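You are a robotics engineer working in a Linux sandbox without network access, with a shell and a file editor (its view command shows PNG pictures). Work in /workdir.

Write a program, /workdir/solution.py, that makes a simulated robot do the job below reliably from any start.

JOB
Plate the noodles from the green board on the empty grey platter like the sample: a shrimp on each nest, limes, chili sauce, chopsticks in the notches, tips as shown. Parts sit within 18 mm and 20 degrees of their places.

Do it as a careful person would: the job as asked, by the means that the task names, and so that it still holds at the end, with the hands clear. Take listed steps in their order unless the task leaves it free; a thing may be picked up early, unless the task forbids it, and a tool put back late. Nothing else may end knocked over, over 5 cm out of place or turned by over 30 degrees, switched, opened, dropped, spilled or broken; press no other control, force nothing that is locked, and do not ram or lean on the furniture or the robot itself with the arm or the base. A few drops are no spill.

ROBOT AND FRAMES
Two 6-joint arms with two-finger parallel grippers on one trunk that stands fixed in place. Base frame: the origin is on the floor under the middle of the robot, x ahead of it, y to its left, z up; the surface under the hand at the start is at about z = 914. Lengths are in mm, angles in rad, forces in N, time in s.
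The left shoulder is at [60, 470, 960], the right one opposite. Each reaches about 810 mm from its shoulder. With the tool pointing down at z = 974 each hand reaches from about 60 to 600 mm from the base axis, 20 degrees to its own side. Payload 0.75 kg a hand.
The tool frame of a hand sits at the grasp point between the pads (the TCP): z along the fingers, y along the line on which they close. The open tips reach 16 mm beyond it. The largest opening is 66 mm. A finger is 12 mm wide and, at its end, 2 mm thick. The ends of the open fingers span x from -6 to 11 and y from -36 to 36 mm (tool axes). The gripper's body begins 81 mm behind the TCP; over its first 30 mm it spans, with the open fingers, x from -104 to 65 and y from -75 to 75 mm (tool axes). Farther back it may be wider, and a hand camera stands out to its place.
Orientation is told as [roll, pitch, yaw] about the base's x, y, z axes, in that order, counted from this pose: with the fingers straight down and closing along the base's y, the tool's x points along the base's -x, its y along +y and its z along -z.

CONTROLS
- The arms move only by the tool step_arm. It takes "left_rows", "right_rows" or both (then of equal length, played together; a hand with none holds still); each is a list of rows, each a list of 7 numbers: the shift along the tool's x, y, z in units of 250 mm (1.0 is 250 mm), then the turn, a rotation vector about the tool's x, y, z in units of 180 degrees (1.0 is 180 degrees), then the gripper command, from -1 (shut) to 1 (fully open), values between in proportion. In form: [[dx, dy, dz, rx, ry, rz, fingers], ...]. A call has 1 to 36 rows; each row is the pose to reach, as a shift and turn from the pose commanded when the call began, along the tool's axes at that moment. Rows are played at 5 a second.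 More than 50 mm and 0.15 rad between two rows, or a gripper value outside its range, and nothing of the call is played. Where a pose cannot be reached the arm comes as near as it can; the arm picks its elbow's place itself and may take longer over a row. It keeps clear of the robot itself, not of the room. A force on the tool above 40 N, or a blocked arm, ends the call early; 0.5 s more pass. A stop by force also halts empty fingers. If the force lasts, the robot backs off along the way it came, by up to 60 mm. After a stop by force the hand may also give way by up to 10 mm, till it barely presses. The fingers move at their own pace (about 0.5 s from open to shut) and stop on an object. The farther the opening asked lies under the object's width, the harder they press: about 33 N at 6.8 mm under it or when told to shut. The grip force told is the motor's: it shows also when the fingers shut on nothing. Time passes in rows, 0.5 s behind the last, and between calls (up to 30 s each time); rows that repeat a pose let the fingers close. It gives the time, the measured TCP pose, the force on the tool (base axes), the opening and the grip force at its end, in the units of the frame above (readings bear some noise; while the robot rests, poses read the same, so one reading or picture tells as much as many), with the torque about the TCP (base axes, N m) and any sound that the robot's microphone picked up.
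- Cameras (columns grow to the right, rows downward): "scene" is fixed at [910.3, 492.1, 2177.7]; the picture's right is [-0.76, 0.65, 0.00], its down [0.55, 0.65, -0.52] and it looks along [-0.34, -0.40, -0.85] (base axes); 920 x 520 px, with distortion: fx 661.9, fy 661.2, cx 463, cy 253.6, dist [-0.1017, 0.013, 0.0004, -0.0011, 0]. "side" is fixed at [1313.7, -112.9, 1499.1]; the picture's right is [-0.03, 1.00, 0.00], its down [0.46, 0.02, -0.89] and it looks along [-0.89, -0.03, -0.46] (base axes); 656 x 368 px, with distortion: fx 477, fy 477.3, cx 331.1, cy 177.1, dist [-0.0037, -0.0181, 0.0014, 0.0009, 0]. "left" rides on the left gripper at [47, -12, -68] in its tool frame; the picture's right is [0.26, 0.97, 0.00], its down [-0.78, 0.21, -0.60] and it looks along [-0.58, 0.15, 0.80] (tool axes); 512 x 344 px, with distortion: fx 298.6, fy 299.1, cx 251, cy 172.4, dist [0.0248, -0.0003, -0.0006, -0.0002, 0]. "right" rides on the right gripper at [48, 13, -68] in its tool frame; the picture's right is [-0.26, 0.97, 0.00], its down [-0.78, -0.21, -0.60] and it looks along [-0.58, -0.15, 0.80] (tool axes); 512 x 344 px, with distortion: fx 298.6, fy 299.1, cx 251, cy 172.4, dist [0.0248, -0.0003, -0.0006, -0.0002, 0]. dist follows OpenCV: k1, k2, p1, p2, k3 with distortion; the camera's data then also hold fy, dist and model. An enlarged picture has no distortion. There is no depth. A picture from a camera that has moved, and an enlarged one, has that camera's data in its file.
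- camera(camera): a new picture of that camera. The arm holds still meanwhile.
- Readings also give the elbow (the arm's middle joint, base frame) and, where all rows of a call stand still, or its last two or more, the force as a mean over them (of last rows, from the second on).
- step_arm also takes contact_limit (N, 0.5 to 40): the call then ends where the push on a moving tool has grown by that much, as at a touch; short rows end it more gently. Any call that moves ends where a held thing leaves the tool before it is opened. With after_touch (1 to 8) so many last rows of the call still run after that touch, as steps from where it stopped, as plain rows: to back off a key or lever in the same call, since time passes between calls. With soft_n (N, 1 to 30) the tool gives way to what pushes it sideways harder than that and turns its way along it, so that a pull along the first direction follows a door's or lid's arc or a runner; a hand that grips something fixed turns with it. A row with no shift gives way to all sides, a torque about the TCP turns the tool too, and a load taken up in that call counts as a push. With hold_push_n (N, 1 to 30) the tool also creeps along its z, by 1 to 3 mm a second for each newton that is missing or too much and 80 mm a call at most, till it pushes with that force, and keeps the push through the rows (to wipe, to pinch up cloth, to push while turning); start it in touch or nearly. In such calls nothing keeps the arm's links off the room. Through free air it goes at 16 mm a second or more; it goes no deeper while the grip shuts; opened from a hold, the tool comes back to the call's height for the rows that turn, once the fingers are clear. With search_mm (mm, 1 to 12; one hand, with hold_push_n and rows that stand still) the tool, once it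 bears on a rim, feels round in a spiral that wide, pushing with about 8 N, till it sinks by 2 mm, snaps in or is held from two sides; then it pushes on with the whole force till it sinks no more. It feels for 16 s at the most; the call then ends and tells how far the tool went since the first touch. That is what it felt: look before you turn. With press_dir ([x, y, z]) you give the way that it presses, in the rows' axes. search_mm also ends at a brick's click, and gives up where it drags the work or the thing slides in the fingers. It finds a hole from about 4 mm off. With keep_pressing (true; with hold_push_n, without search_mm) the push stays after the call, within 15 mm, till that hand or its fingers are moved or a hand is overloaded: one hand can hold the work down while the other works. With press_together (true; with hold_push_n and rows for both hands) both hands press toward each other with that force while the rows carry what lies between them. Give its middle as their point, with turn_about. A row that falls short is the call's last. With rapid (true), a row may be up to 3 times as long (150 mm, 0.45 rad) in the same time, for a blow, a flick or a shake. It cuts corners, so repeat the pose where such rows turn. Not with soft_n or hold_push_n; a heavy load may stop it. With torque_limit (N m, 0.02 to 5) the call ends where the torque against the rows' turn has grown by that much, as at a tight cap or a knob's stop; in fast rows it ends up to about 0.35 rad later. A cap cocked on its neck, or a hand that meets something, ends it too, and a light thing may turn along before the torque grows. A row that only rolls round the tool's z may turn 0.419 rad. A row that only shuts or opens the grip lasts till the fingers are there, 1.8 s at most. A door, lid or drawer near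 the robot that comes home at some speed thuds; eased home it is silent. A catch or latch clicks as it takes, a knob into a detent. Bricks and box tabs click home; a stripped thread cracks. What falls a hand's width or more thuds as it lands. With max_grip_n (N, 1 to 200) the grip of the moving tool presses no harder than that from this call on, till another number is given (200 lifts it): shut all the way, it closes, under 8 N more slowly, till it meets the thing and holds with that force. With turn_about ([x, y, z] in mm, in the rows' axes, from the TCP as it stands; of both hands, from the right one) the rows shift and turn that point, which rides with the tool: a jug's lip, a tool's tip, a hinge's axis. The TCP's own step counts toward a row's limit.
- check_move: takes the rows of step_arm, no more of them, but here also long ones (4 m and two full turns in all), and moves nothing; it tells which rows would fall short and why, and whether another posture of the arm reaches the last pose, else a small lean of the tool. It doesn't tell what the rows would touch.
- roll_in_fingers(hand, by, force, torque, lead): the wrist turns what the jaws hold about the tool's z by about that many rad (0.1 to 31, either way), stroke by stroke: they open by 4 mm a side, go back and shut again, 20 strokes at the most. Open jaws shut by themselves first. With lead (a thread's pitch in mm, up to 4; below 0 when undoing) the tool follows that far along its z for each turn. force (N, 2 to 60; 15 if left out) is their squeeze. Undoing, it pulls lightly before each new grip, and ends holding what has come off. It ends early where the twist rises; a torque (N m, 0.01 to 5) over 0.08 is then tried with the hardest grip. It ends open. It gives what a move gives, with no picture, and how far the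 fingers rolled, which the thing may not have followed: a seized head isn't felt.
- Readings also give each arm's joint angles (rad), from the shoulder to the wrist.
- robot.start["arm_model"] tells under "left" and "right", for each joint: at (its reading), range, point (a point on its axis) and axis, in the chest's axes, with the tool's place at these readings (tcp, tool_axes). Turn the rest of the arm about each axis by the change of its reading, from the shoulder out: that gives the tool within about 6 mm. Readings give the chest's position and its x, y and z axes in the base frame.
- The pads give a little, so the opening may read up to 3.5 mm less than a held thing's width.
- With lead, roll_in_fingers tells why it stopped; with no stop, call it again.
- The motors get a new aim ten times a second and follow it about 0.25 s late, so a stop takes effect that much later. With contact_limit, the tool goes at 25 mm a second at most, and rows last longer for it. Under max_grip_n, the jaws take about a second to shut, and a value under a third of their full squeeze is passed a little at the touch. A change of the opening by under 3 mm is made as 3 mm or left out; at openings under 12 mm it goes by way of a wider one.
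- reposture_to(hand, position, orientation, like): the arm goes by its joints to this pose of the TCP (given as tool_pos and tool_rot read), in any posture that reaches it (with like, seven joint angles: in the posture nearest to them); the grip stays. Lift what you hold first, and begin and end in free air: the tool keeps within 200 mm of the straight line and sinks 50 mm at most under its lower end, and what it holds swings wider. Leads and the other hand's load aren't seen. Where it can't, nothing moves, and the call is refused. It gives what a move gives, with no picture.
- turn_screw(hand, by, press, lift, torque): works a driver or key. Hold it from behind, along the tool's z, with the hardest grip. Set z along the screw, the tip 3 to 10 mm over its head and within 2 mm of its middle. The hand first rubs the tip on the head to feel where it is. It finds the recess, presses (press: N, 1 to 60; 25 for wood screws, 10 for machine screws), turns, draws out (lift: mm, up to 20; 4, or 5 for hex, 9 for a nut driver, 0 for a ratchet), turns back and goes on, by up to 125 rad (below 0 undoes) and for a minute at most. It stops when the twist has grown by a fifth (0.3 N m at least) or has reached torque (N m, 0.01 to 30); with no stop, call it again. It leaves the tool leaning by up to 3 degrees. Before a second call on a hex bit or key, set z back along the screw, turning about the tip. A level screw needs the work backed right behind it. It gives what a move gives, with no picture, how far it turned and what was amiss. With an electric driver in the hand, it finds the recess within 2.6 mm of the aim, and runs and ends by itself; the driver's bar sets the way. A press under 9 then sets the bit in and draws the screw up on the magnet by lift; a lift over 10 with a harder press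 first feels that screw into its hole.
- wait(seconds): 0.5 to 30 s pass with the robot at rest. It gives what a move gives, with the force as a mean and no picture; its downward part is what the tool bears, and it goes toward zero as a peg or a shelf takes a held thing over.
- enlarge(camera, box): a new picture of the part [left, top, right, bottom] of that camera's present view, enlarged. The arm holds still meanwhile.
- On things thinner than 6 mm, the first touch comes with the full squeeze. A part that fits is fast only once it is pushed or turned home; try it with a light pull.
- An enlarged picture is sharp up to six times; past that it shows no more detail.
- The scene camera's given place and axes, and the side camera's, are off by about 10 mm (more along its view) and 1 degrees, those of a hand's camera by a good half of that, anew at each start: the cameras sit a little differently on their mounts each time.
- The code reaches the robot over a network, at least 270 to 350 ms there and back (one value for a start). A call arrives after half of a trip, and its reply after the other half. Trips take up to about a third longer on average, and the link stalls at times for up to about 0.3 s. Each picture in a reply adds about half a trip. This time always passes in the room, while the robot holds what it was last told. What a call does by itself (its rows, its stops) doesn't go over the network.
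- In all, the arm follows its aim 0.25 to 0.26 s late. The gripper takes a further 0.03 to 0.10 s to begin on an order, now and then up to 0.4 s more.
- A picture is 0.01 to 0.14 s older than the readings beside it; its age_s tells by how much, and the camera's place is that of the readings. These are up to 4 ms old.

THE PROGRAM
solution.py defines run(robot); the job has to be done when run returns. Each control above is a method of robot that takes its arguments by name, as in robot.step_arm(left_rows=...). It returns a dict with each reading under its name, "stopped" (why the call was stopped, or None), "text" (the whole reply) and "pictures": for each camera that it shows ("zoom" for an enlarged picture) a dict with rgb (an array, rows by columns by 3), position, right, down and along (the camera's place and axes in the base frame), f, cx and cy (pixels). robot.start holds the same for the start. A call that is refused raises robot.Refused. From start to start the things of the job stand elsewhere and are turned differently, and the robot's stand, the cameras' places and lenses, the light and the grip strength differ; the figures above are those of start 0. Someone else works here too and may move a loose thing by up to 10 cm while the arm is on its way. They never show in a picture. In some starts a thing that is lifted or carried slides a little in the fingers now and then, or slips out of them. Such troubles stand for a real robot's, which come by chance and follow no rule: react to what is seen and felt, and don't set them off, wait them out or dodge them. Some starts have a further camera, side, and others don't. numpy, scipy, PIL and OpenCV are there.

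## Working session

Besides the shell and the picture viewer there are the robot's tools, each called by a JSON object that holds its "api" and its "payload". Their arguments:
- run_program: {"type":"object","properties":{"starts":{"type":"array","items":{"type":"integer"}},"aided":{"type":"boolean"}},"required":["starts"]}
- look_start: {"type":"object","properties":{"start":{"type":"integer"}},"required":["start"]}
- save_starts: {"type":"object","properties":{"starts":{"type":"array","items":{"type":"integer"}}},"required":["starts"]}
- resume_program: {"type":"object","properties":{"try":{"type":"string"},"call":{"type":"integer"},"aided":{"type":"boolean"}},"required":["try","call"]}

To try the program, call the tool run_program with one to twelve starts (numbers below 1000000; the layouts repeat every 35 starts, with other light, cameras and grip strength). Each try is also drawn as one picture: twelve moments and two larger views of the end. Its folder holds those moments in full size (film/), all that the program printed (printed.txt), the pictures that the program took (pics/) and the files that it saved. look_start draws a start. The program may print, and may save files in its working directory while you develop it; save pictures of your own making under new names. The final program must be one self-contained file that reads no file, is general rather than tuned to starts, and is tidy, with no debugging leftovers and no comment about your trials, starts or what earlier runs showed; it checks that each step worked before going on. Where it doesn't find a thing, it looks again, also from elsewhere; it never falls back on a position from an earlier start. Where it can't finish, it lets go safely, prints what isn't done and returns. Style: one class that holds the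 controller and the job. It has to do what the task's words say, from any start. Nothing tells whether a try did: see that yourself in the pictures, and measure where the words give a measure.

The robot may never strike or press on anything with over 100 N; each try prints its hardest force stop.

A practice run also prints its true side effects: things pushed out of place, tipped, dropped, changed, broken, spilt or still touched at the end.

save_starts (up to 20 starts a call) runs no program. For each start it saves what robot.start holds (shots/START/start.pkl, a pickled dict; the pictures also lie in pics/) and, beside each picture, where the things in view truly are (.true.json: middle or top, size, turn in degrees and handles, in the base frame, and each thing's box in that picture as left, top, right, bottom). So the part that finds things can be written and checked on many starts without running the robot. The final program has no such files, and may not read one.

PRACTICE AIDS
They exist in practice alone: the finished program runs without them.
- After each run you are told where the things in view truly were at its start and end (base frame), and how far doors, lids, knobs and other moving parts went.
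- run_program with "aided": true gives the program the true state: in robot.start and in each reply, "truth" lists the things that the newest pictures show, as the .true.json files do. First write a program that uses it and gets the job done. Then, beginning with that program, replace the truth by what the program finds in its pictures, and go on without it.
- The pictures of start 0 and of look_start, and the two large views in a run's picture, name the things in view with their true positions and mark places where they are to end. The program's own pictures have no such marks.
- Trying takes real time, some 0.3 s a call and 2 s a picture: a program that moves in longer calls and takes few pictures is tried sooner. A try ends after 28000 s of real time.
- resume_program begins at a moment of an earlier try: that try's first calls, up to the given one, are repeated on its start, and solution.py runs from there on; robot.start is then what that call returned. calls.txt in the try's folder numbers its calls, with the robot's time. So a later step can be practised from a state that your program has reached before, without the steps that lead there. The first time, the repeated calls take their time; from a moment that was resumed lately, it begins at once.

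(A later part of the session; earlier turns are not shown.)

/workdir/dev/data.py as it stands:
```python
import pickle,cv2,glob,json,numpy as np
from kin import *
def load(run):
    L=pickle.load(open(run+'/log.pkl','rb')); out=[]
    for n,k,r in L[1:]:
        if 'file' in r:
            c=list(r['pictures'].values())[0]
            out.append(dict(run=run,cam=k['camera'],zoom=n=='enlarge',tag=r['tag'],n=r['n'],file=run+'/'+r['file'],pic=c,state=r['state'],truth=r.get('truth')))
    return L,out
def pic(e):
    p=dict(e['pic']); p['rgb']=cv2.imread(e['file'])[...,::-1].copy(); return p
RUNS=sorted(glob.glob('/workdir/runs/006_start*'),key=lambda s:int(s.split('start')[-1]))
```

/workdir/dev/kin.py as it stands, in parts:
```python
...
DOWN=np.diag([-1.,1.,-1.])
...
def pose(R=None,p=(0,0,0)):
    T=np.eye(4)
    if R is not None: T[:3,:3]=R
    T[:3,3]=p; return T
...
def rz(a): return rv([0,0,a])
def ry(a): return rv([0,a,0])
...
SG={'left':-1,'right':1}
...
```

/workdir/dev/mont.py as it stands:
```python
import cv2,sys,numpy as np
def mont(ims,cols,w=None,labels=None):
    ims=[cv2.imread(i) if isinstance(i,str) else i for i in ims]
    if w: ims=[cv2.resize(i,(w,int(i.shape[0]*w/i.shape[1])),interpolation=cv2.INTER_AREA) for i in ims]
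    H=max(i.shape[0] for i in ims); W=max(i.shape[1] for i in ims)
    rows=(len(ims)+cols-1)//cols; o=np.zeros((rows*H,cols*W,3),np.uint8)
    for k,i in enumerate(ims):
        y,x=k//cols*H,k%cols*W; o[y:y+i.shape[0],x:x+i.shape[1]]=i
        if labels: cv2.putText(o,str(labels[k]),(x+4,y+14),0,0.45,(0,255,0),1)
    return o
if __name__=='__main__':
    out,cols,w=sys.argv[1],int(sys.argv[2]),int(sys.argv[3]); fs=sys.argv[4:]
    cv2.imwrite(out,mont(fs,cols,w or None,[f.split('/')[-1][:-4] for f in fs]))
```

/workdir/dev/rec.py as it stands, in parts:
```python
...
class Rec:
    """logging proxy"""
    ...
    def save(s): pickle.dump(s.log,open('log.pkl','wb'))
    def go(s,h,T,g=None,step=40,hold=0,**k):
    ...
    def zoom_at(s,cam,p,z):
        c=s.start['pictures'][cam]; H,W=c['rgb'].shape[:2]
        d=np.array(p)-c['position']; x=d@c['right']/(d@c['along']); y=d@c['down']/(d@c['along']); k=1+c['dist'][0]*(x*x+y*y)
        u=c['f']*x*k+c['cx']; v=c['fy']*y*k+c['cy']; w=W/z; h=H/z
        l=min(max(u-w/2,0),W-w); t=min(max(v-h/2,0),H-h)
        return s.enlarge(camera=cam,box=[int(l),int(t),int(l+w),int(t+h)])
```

View /workdir/dev/a.png

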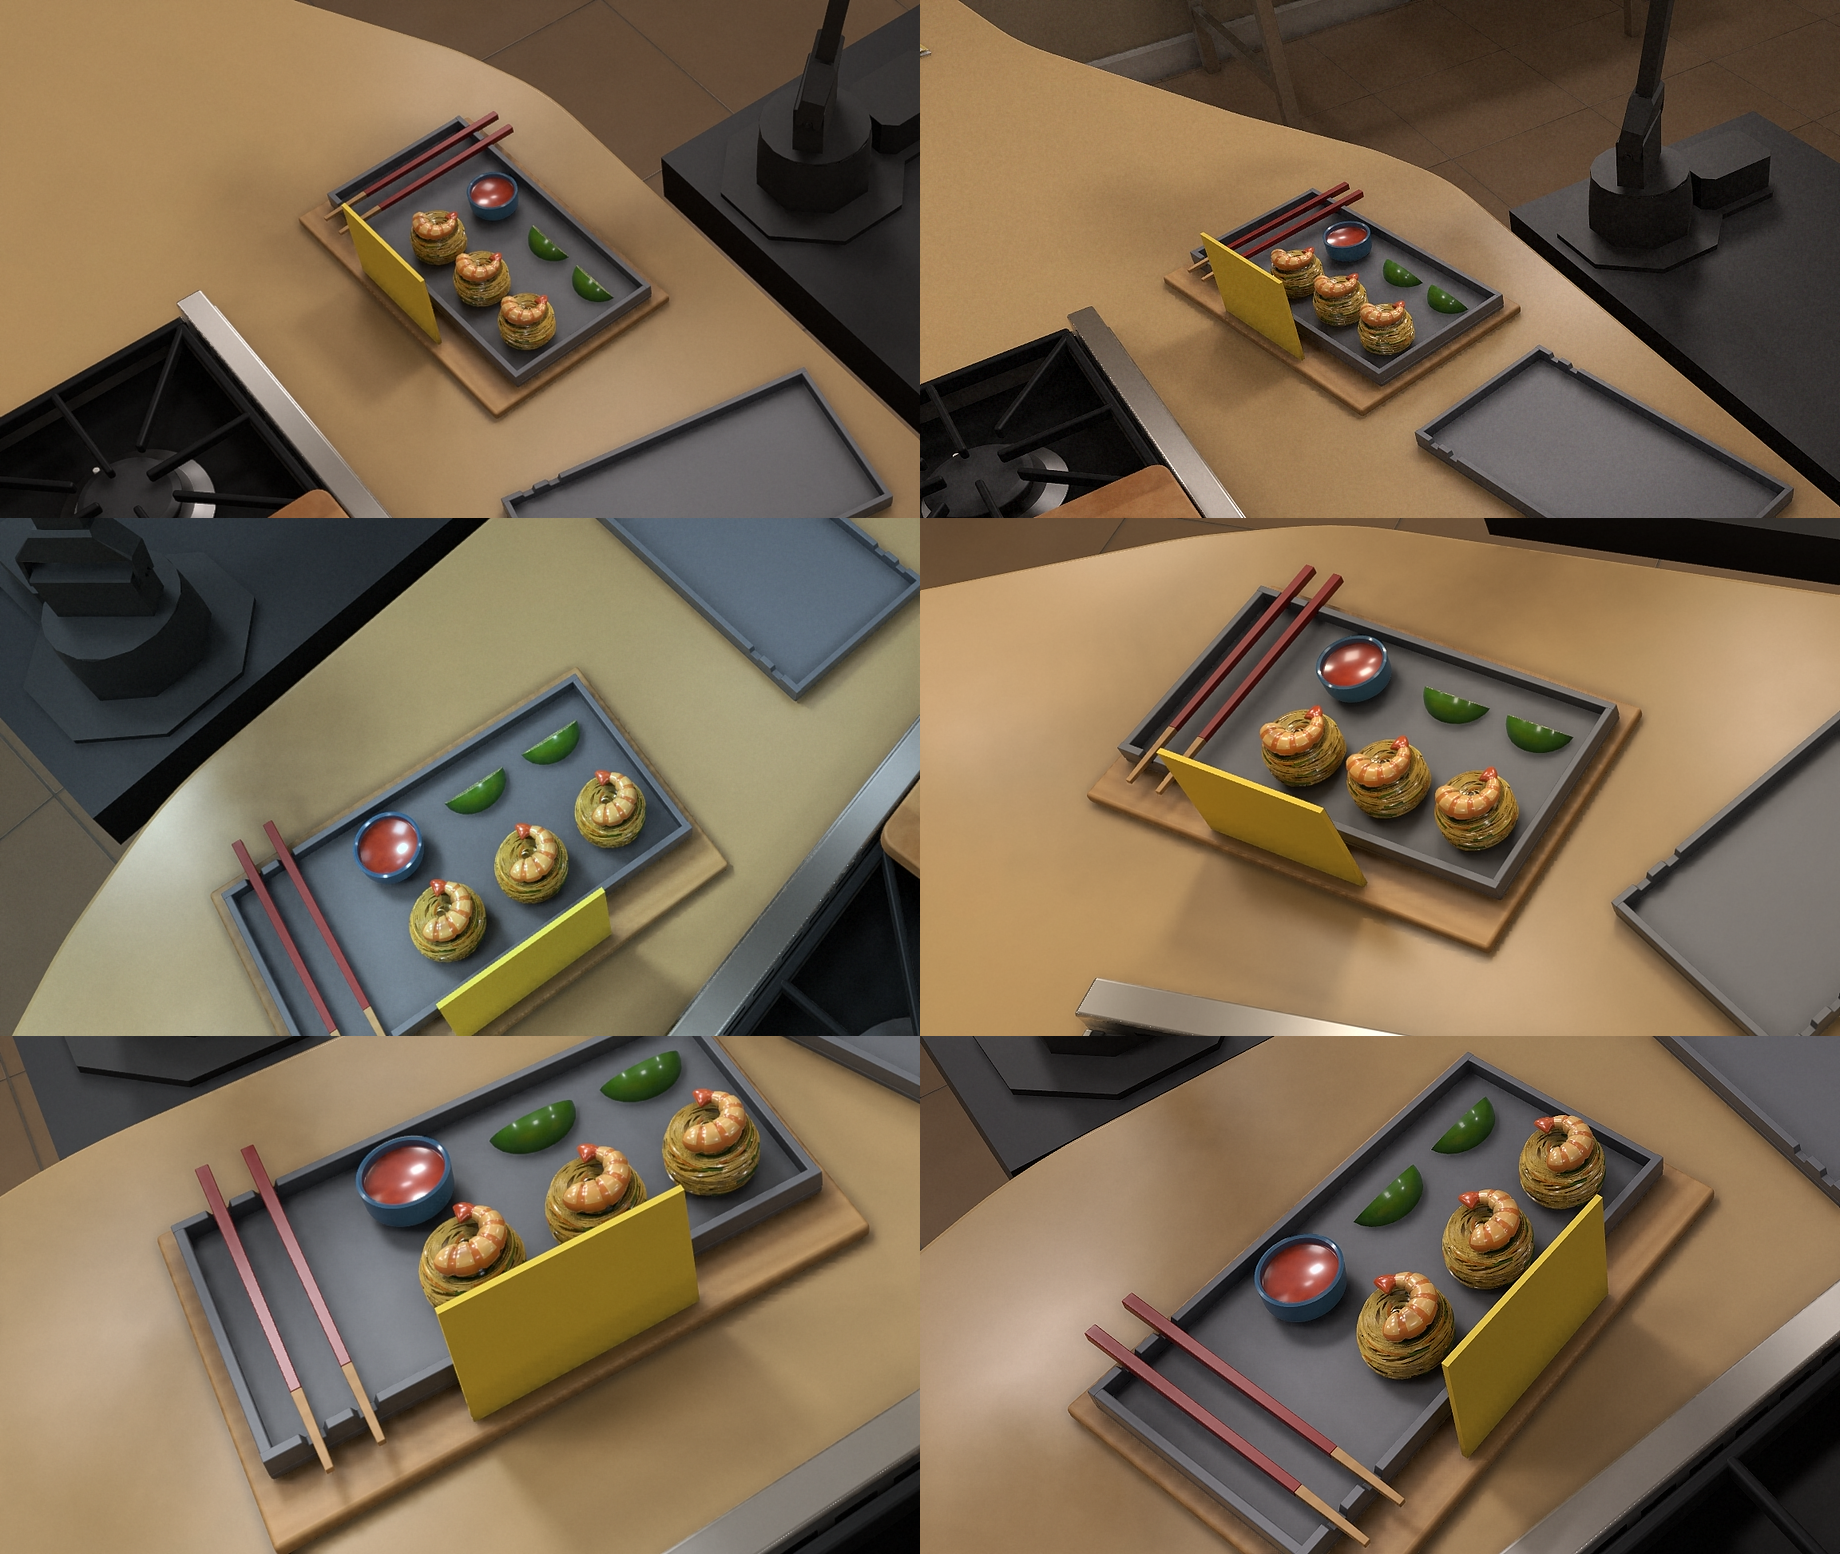

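View /workdir/dev/b.png

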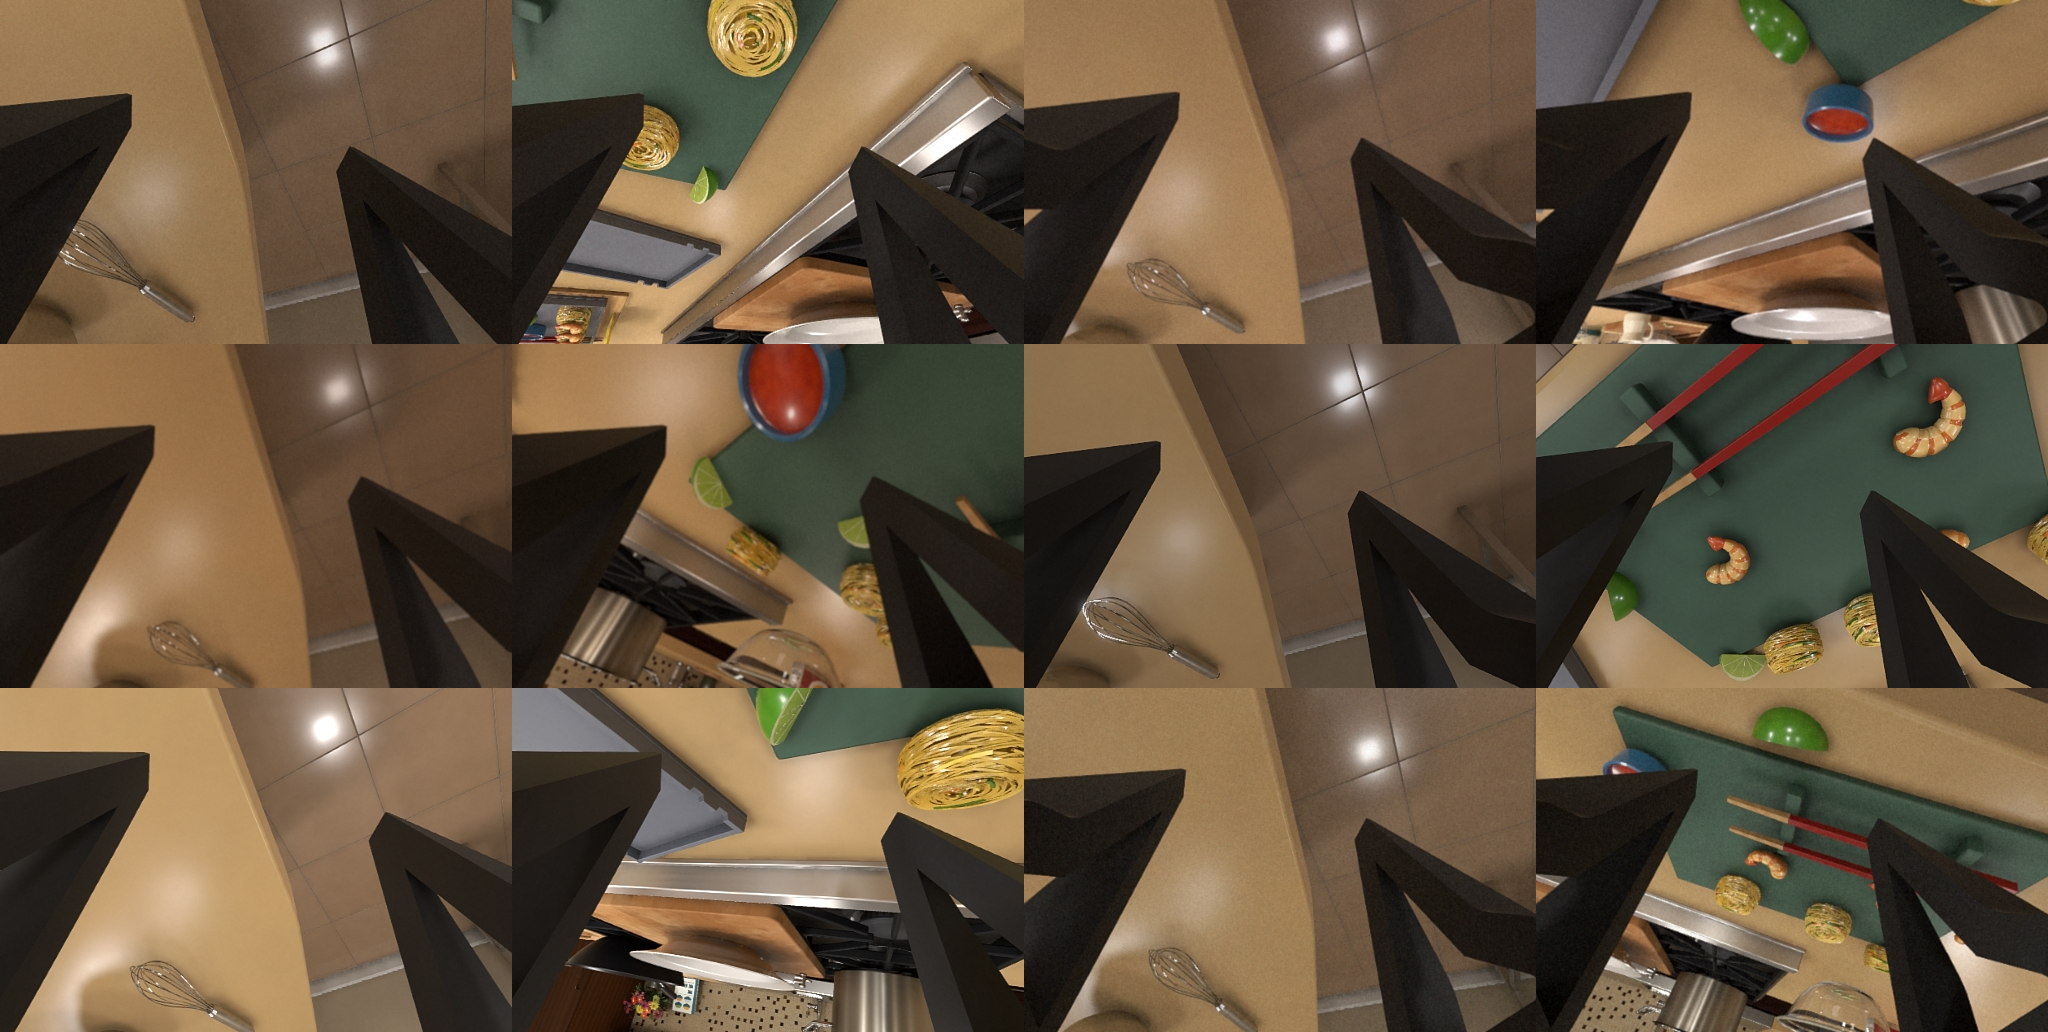

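```bash
cd /workdir/dev; cat m6.py | head -60; cat m8.py
```

```text
from v0 import *; from mont import mont
res=pickle.load(open('m1.pkl','rb')); out={}
def grid(im,xr,yr,s,g=10):
    im=im.copy()
    for x in range(int(np.ceil(xr[0]/g))*g,int(xr[1]),g):
        for y in range(int(np.ceil(yr[0]/g))*g,int(yr[1]),g):
            cv2.circle(im,(int((x-xr[0])*s),int((yr[1]-y)*s)),2 if x%50==0 and y%50==0 else 1,(255,255,0),-1)
        if x%20==0: cv2.putText(im,str(x),(int((x-xr[0])*s)-8,im.shape[0]-4),0,.4,(0,255,0),1)
    for y in range(int(np.ceil(yr[0]/g))*g,int(yr[1]),g):
        if y%20==0: cv2.putText(im,str(y),(2,int((yr[1]-y)*s)+4),0,.4,(0,255,0),1)
    return im
if __name__=='__main__':
  ims=[]
  for run in RUNS:
    L,P=load(run); cams,objs=res[run]; tr=truth_all(L)
    V=[mkview(pic(e)) for e in P if e['cam']=='scene']
    objs['platter']=obj(objs['platter'].T0,[1,1,.01,1e-5,1e-5,.01],[box((-160,160),(-85,85),(17.9,18))],'platter',4)
    objs['board']=obj(objs['board'].T0,[1,1,.01,1e-5,1e-5,.01],[rbox(170,125,10,2)],'board',4)
    st=solve([(v,'s',list(objs)) for v in V[1:]],cams,objs,[20,15,12,12,8,8,6,6,4,4,2,2,1,1])
    print(run[-7:],[np.round(lg(inv(o.T0)@o.T)[[0,1,5]]*[1,1,57],1) for o in objs.values()],np.mean(np.concatenate([s.w for s in st.values()])>.4))
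    for k in objs:
        S=[x for (i,on),x in st.items() if on==k]; mm=np.concatenate([x.mm for x in S]); w=np.concatenate([x.w for x in S]); X=np.vstack([x.X for x in S])
        print('   ',k,[round(float(np.median(mm[m&(w>.3)])),2) for m in(X[:,0]>159,X[:,0]<-159,(X[:,1]>84)&(abs(X[:,0])<159),(X[:,1]<-84)&(abs(X[:,0])<159))],end='')
    print()
    out[run]=(cams,objs)
    for yr in((70,95),(-95,-70)):
        ims.append(grid(rectify(V[3],cams['s'].T,objs['platter'].T,(95,165),yr,18,6),(95,165),yr,6))
  pickle.dump(out,open('m6.pkl','wb'))
  cv2.imwrite('a.png',mont(ims,4))
from shapes0 import *; from mont import mont
import copy,sys
res=pickle.load(open('m6.pkl','rb'))
def score(st): 
    w=np.concatenate([s.w for s in st.values()]+[[0]]); return np.sum(w>.35)-0.5*np.sum(w<=.35)
for run in RUNS[int(sys.argv[1])::2]:
    L,P=load(run); cams,objs=res[run]; tr=L[0][2]['truth']
    V=[mkview(pic(e)) for e in P if e['cam']=='scene']
    fix={'s':NS(T=cams['s'].T,T0=cams['s'].T,sig=[1e-3]*3+[1e-6]*3)}
    for o in objs.values(): o.T0=o.T.copy(); o.sig=[1e-3]*3+[1e-6]*3
    j=5
    for i,t in enumerate(tr):
        if t['name'] not in KIND: continue
        k=KIND[t['name']]; v=V[1] if k=='chop' else V[j]; j+=k!='chop'; best=None
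        for d in (np.arange(8)*np.pi/4 if t['tilt'] else [0]):
            T=pose(rv(np.radians(t['tilt'])*np.array([np.cos(d),np.sin(d),0]))@rz(np.radians(t['yaw'])),t['centre'])@pose(None,[0,0,-HALF[k]])
            o=obj(T,[3,3,2,.2,.2,.1] if t['tilt'] else [2,2,.01,1e-4,1e-4,.02],build(k,PAR[k]),'item',2 if k!='chop' else 5)
            st=solve([(v,'s',['o'])],fix,{'o':o},[4,3,3,2,2,1.5,1,1]); sc=score(st)
            if best is None or sc>best[0]: best=(sc,o)
        o=best[1]; o.shape=k; o.tilted=t['tilt']>0; o.T0=o.T.copy(); o.sig=[1e-3]*3+[1e-6]*3; objs[f'{k}{i}']=o
    use=[k for k,o in objs.items() if not getattr(o,'tilted',0)]
    out=[]; ims=[]
    for h in('left','right'):
        E=[e for e in P if e['cam']==h and not e['zoom']]; W=[mkview(pic(e)) for e in E]
        g=np.array([cv2.GaussianBlur(v.rgb,(0,0),1).astype(float).max(2) for v in W[1:]]); dark=(np.percentile(g,85,axis=0)<75).astype(np.uint8)
        block=cv2.dilate(dark,np.ones((9,9),np.uint8)); corr=np.eye(4)
        for e,v in zip(E[1:],W[1:]):
            v.block=block; best=None
            for a in [(0,0,0)]+[(x,y,0) for x in(-.06,0,.06) for y in(-.06,0,.06) if x or y]+[(0,0,.06),(0,0,-.06)]:
                c={'h':NS(T=v.T@corr@pose(rv(a)),T0=v.T,sig=[15,15,15,.08,.08,.08])}
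                st=solve([(v,'h',use)],c,{k:objs[k] for k in use},[14,10,10,7,5,3,2]); sc=score(st); n=sum(len(s.w) for s in st.values())
                if best is None or sc>best[0]: best=(sc,c,n)
                if sc>0.6*n and n>100: break
            c=best[1]; st=solve([(v,'h',use)],c,objs,[2,1.5,1,1]); w=np.concatenate([s.w for s in st.values()]+[[0]])
            inl=np.mean(w>.35)
            if inl>.6: corr=inv(v.T)@c['h'].T
            out.append(dict(h=h,e=e,Tn=v.T,T=c['h'].T,P=c['h'].P,inl=inl,n=len(w),block=block)); ims.append(draw(v,st,0))
    print(run[-7:],[round(o['inl'],2) for o in out],flush=True)
    pickle.dump((cams,objs,out),open(f'm8_{run.split("start")[-1]}.pkl','wb')); cv2.imwrite(f'm8_{run.split("start")[-1]}.png',mont(ims,6,310))
```

```bash
cd /workdir/dev; cat > s1.py <<'E'
import json,glob,numpy as np
for s in range(35):
    T={}
    for c in('scene','side'):
        for t in json.load(open(f'/workdir/shots/{s}/pics/000_{c}.true.json'))['things']: T[t['name'],tuple(t['centre'])]=t
    T=list(T.values()); pl=[t for t in T if t['name']=='oblong platter'][0]
    a=np.radians(pl['yaw']); R=np.array([[np.cos(a),-np.sin(a)],[np.sin(a),np.cos(a)]])
    d=lambda p:(np.hypot(p[0]-60,p[1]-470),np.hypot(p[0]-60,p[1]+470))
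    P=[np.array(pl['centre'][:2])+R@q for q in[(-110,35),(-40,35),(30,35),(40,-40),(-40,-40),(-110,-40),(108,0),(134,0)]]
    it=[t for t in T if t['name'].split()[-1] in('nest','shrimp','wedge','dish','chopstick')]
    print(s,'pl',pl['centre'][:2],pl['yaw'],'place',' '.join(f"{'LR'[np.argmin(d(p))]}{min(d(p)):.0f}" for p in P),'| far',' '.join(f"{t['name'].split()[-1][0]}{'LR'[np.argmin(d(t['centre']))]}{min(d(t['centre'])):.0f}" for t in it if min(d(t['centre']))>590),'| tilt',' '.join(f"{t['name'].split()[-1][0]}{t['tilt']}" for t in it if t['tilt']>2))
E
python s1.py
```

```text
0 pl [468.0, -164.0] -11.0 place R474 R512 R556 R510 R454 R410 R588 R608 | far wL664 | tilt w23
1 pl [465.0, -167.0] -85.0 place R598 R557 R522 R451 R496 R542 R458 R450 | far wL659 | tilt w17
2 pl [472.0, -132.0] -91.0 place R634 R586 R542 R477 R531 R584 R470 R458 | far nL594 nL610 wL687 | tilt 
3 pl [405.0, -68.0] -77.0 place L552 R582 R542 R474 R524 L522 R474 R463 | far dL617 | tilt n19 w32 w120 d18
4 pl [468.0, -219.0] -11.0 place R433 R476 R525 R485 R423 R374 R563 R585 | far nL595 wL658 wL601 | tilt w39
5 pl [464.0, -143.0] 31.0 place R419 R487 R555 R556 R476 R406 R627 R653 | far sL598 wL664 | tilt w18 w14
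6 pl [521.0, -97.0] -166.0 place R682 R616 R551 R576 R646 R710 R497 R475 | far wL655 wL598 | tilt n15 s22 d22
7 pl [456.0, -43.0] -7.0 place L548 R590 R628 R576 R527 R490 R652 R670 | far  | tilt n26 s21 d26
8 pl [486.0, -209.0] 10.0 place R416 R478 R541 R525 R448 R383 R601 R626 | far wL609 | tilt w27
9 pl [533.0, -147.0] -32.0 place R572 R591 R617 R555 R520 R499 R624 R638 | far nL596 wL635 | tilt n16 n17 n28 w20
10 pl [454.0, -139.0] -6.0 place R475 R515 R561 R517 R458 R413 R595 R615 | far wL669 | tilt s24 s19
11 pl [454.0, -148.0] 5.0 place R447 R498 R553 R522 R453 R396 R601 R624 | far wL668 dL600 | tilt w16 d20
12 pl [496.0, -69.0] 21.0 place R508 R570 R634 R617 R541 R475 R694 R719 | far  | tilt n17 n19 s34
13 pl [529.0, -112.0] -25.0 place R581 R605 R635 R576 R536 R510 R647 R663 | far wL591 | tilt w28
14 pl [513.0, -92.0] -165.0 place R680 R614 R548 R573 R643 R707 R494 R472 | far  | tilt n25 w15 d18
15 pl [487.0, -157.0] 2.0 place R467 R519 R574 R543 R474 R417 R622 R645 | far sL610 | tilt n19 s28
16 pl [526.0, -71.0] -165.0 place R702 R636 R572 R597 R667 R730 R518 R496 | far  | tilt n16
17 pl [514.0, -226.0] -17.0 place R474 R515 R561 R518 R459 R413 R596 R617 | far nL619 wR643 wL609 | tilt n18
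18 pl [441.0, -87.0] -26.0 place R550 R563 R583 R518 R490 R476 R584 R597 | far  | tilt w25
19 pl [503.0, -152.0] -82.0 place R633 R595 R564 R492 R531 R573 R504 R497 | far wL662 | tilt n15 d20
20 pl [501.0, -120.0] -3.0 place R513 R559 R609 R569 R507 R456 R648 R669 | far  | tilt n22 s18 w120 w120
21 pl [499.0, -153.0] 98.0 place R466 R492 R526 R596 R561 R538 R600 R616 | far nL609 wL622 | tilt n17 d24
22 pl [492.0, -165.0] -80.0 place R613 R578 R549 R476 R512 R552 R493 R487 | far wL619 | tilt n17
23 pl [468.0, -169.0] 175.0 place R575 R517 R461 R507 R563 R617 R432 R416 | far wL668 | tilt 
24 pl [468.0, -73.0] 170.0 place R615 R567 R523 R581 R625 R669 R514 R503 | far nL602 wL599 | tilt n17 n17 w16 d17
25 pl [474.0, -148.0] -179.0 place R599 R538 R480 R520 R581 R637 R443 R425 | far wL611 | tilt n18 s20 d19
26 pl [502.0, -53.0] -164.0 place R694 R629 R565 R593 R662 L703 R514 R492 | far nL600 sL624 | tilt n20 s22 w36
27 pl [518.0, -105.0] 35.0 place R480 R549 R619 R625 R545 R475 R693 R719 | far  | tilt 
28 pl [397.0, -201.0] -86.0 place R527 R483 R445 R376 R425 R474 R380 R372 | far sL677 wL611 | tilt n17 n23 s33 d24
29 pl [376.0, -168.0] -91.0 place R542 R490 R443 R381 R440 R498 R369 R356 | far nL603 wL662 | tilt n18 s25 w19 d17
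30 pl [494.0, -104.0] 14.0 place R491 R549 R610 R588 R515 R452 R666 R691 | far wL591 | tilt s36 d19
31 pl [482.0, -213.0] 34.0 place R384 R454 R524 R537 R458 R389 R602 R628 | far wL648 wL619 | tilt n19 n18 s48 w29
32 pl [454.0, -185.0] 152.0 place R516 R475 R442 R507 R540 R576 R449 R444 | far nL615 dL591 | tilt w13
33 pl [467.0, -25.0] -170.0 place R676 R616 R558 L587 L628 L670 R522 R503 | far  | tilt n22 s30 w35
34 pl [469.0, -169.0] 16.0 place R423 R485 R549 R534 R457 R391 R610 R635 | far nL591 wL673 | tilt n16 w109
```

```bash
cd /workdir; cat > solution.py <<'E'
import sys; sys.path.insert(0,'/workdir/dev')
from rec import *
import builtins
def run(robot):
    R=Rec(robot); pr=builtins.print; builtins.print=lambda *a,**k:None
    park={'left':pose(rz(0.9)@DOWN,[250,700,1140]),'right':pose(rz(-0.9)@DOWN,[250,-700,1140])}
    for h in park: R.go(h,park[h])
    tr=robot.start['truth']; sm=[t for t in tr if 'sample' in t['name']]
    pl=[t for t in tr if 'platter' in t['name']][0]
    c=sm[0]['centre'] if sm else [pl['centre'][0],pl['centre'][1]-350,940]
    R.tag='sample'; R.zoom_at('scene',c,3); R.zoom_at('side',c,4)
    for h in park:
        s=SG[h]
        T=pose(rz(-0.6*s)@DOWN,[400,-620*s if h=='left' else -760,1080]); R.go(h,T)
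        for w in (66,50,33,17,4):
            R.go(h,T,g=w/33-1,hold=3); R.tag=f'fingers{w}'; R.camera(camera=h); R.enlarge(camera=h,box=[80,0,420,228])
        R.go(h,T,g=1)
        if h=='left':
            for k,yaw in enumerate((0,np.pi/2,-np.pi/2)):
                T=pose(rz(yaw)@DOWN,[450,350,1150]); R.go(h,T,hold=2); R.tag=f'body{k}'; R.zoom_at('side',[450,350,1250],2.2)
            T=pose(rz(0)@ry(-1.1)@DOWN,[620,330,1130]); R.go(h,T,hold=2); R.tag='body3'; R.zoom_at('side',[560,330,1170],2.2)
            T=pose(rz(-1.3)@ry(-0.8)@DOWN,[250,-100,1100]); R.go(h,pose(rz(-.5)@DOWN,[400,200,1150])); R.go(h,T,hold=2); R.tag='body4'; R.zoom_at('side',[250,-20,1170],2.2)
            R.go(h,pose(rz(-.5)@DOWN,[400,200,1150]))
        R.go(h,park[h])
    builtins.print=pr
    R.save()
E
```

```text
(no output)
```

{"api": "run_program", "payload": {"starts": [0,9,12], "aided": true}}

```text
start 0: the program ran to its end; ended at 75 s after 52 calls; force stops 0; side effects: none; picture: runs/007_start0/film.png
truly, at the start (base frame, mm): oblong platter middle [468.0, -164.0, 923.0], turned -11.0 degrees; noodle nest middle [518.0, 300.0, 939.0], turned -86.0 degrees; noodle nest middle [525.0, 213.0, 939.0], turned -86.0 degrees; noodle nest middle [486.0, 90.0, 939.0], turned -163.0 degrees; jumbo shrimp middle [396.0, 380.0, 921.0], turned 164.0 degrees; jumbo shrimp middle [303.0, 92.0, 921.0], turned -119.0 degrees; jumbo shrimp middle [440.0, 256.0, 931.0], turned 55.0 degrees; lime wedge middle [562.0, 35.0, 934.0], turned -87.0 degrees; lime wedge middle [497.0, 376.0, 930.0], turned -40.0 degrees; chili sauce dish middle [406.0, 20.0, 935.0], turned 81.0 degrees; red chopstick middle [391.0, 220.0, 942.0], turned -176.0 degrees; red chopstick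 middle [355.0, 218.0, 942.0], turned -176.0 degrees; garnish board middle [449.0, 190.0, 926.0], turned -86.0 degrees
truly, at the end (base frame, mm): oblong platter middle [468.0, -164.0, 923.0], turned -11.0 degrees; noodle nest middle [518.0, 300.0, 939.0], turned -86.0 degrees; noodle nest middle [525.0, 213.0, 939.0], turned -86.0 degrees; noodle nest middle [486.0, 90.0, 939.0], turned -163.0 degrees; jumbo shrimp middle [396.0, 380.0, 921.0], turned 164.0 degrees; jumbo shrimp middle [303.0, 92.0, 921.0], turned -119.0 degrees; jumbo shrimp middle [440.0, 256.0, 931.0], turned 55.0 degrees; lime wedge middle [562.0, 35.0, 934.0], turned -87.0 degrees; lime wedge middle [497.0, 376.0, 930.0], turned -40.0 degrees; chili sauce dish middle [406.0, 20.0, 935.0], turned 81.0 degrees; red chopstick middle [391.0, 220.0, 942.0], turned -176.0 degrees; red chopstick middle [355.0, 218.0, 942.0], turned -176.0 degrees; sample dish middle [445.0, -540.0, 966.0], turned -88.0 degrees

start 9: the program ran to its end; ended at 79 s after 52 calls; force stops 0; side effects: none; picture: runs/007_start9/film.png
truly, at the start (base frame, mm): oblong platter middle [533.0, -147.0, 923.0], turned -32.0 degrees; noodle nest middle [594.0, 429.0, 935.0], turned 32.0 degrees; noodle nest middle [594.0, 267.0, 935.0], turned 82.0 degrees; noodle nest middle [584.0, 186.0, 938.0], turned -12.0 degrees; jumbo shrimp middle [453.0, 366.0, 931.0], turned -90.0 degrees; jumbo shrimp middle [558.0, 341.0, 931.0], turned 96.0 degrees; jumbo shrimp middle [467.0, 194.0, 931.0], turned -75.0 degrees; lime wedge middle [589.0, 118.0, 931.0], turned -156.0 degrees; lime wedge middle [451.0, 97.0, 934.0], turned -40.0 degrees; chili sauce dish middle [383.0, 131.0, 935.0], turned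 -90.0 degrees; red chopstick middle [398.0, 291.0, 942.0], turned -180.0 degrees; red chopstick middle [362.0, 291.0, 942.0], turned -180.0 degrees; garnish board middle [453.0, 256.0, 926.0], turned -90.0 degrees
truly, at the end (base frame, mm): oblong platter middle [533.0, -147.0, 923.0], turned -32.0 degrees; noodle nest middle [594.0, 429.0, 935.0], turned 32.0 degrees; noodle nest middle [594.0, 267.0, 935.0], turned 82.0 degrees; noodle nest middle [584.0, 186.0, 938.0], turned -12.0 degrees; jumbo shrimp middle [453.0, 366.0, 931.0], turned -90.0 degrees; jumbo shrimp middle [558.0, 341.0, 931.0], turned 96.0 degrees; jumbo shrimp middle [467.0, 194.0, 931.0], turned -75.0 degrees; lime wedge middle [589.0, 118.0, 931.0], turned -156.0 degrees; lime wedge middle [451.0, 97.0, 934.0], turned -40.0 degrees; chili sauce dish middle [383.0, 131.0, 935.0], turned -90.0 degrees; red chopstick middle [398.0, 291.0, 942.0], turned -180.0 degrees; red chopstick middle [362.0, 291.0, 942.0], turned -180.0 degrees; sample dish middle [523.0, -522.0, 966.0], turned -101.0 degrees

start 12: the program ran to its end; ended at 78 s after 52 calls; force stops 0; side effects: none; picture: runs/007_start12/film.png
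truly, at the start (base frame, mm): oblong platter middle [496.0, -69.0, 923.0], turned 21.0 degrees; noodle nest middle [532.0, 464.0, 935.0], turned 143.0 degrees; noodle nest middle [487.0, 295.0, 939.0], turned -85.0 degrees; noodle nest middle [553.0, 209.0, 936.0], turned -66.0 degrees; jumbo shrimp middle [431.0, 459.0, 924.0], turned 144.0 degrees; jumbo shrimp middle [408.0, 307.0, 931.0], turned -15.0 degrees; jumbo shrimp middle [407.0, 203.0, 931.0], turned -88.0 degrees; lime wedge middle [505.0, 128.0, 934.0], turned 143.0 degrees; lime wedge middle [421.0, 149.0, 934.0], turned 5.0 degrees; chili sauce dish middle [351.0, 142.0, 935.0], turned -85.0 degrees; red chopstick middle [353.0, 303.0, 942.0], turned -175.0 degrees; red chopstick middle [318.0, 300.0, 942.0], turned -175.0 degrees; garnish board middle [411.0, 272.0, 926.0], turned -85.0 degrees; sample dish middle [466.0, -397.0, 966.0], turned -91.0 degrees
truly, at the end (base frame, mm): oblong platter middle [496.0, -69.0, 923.0], turned 21.0 degrees; noodle nest middle [532.0, 464.0, 935.0], turned 143.0 degrees; noodle nest middle [487.0, 295.0, 939.0], turned -85.0 degrees; noodle nest middle [553.0, 209.0, 936.0], turned -66.0 degrees; jumbo shrimp middle [431.0, 459.0, 924.0], turned 144.0 degrees; jumbo shrimp middle [408.0, 307.0, 931.0], turned -15.0 degrees; jumbo shrimp middle [407.0, 203.0, 931.0], turned -88.0 degrees; lime wedge middle [505.0, 128.0, 934.0], turned 143.0 degrees; lime wedge middle [421.0, 149.0, 934.0], turned 5.0 degrees; chili sauce dish middle [351.0, 142.0, 935.0], turned -85.0 degrees; red chopstick middle [353.0, 303.0, 942.0], turned -175.0 degrees; red chopstick middle [318.0, 300.0, 942.0], turned -175.0 degrees; sample dish middle [466.0, -397.0, 966.0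], turned -91.0 degrees
```

```bash
cd /workdir/dev; python -c "
from data import *
from mont import mont
L,E=load('/workdir/runs/007_start0')
g=lambda f:(255*(cv2.imread(f)/255.)**0.55).astype(np.uint8)
cv2.imwrite('a.png',mont([g(e['file']) for e in E if e['tag'].startswith('body')],3))
cv2.imwrite('b.png',mont([g(e['file']) for e in E if e['tag'].startswith('fing') and e['cam']=='left' and e['tag'] in('fingers66','fingers33','fingers17')],2))
"
```

```text
(no output)
```

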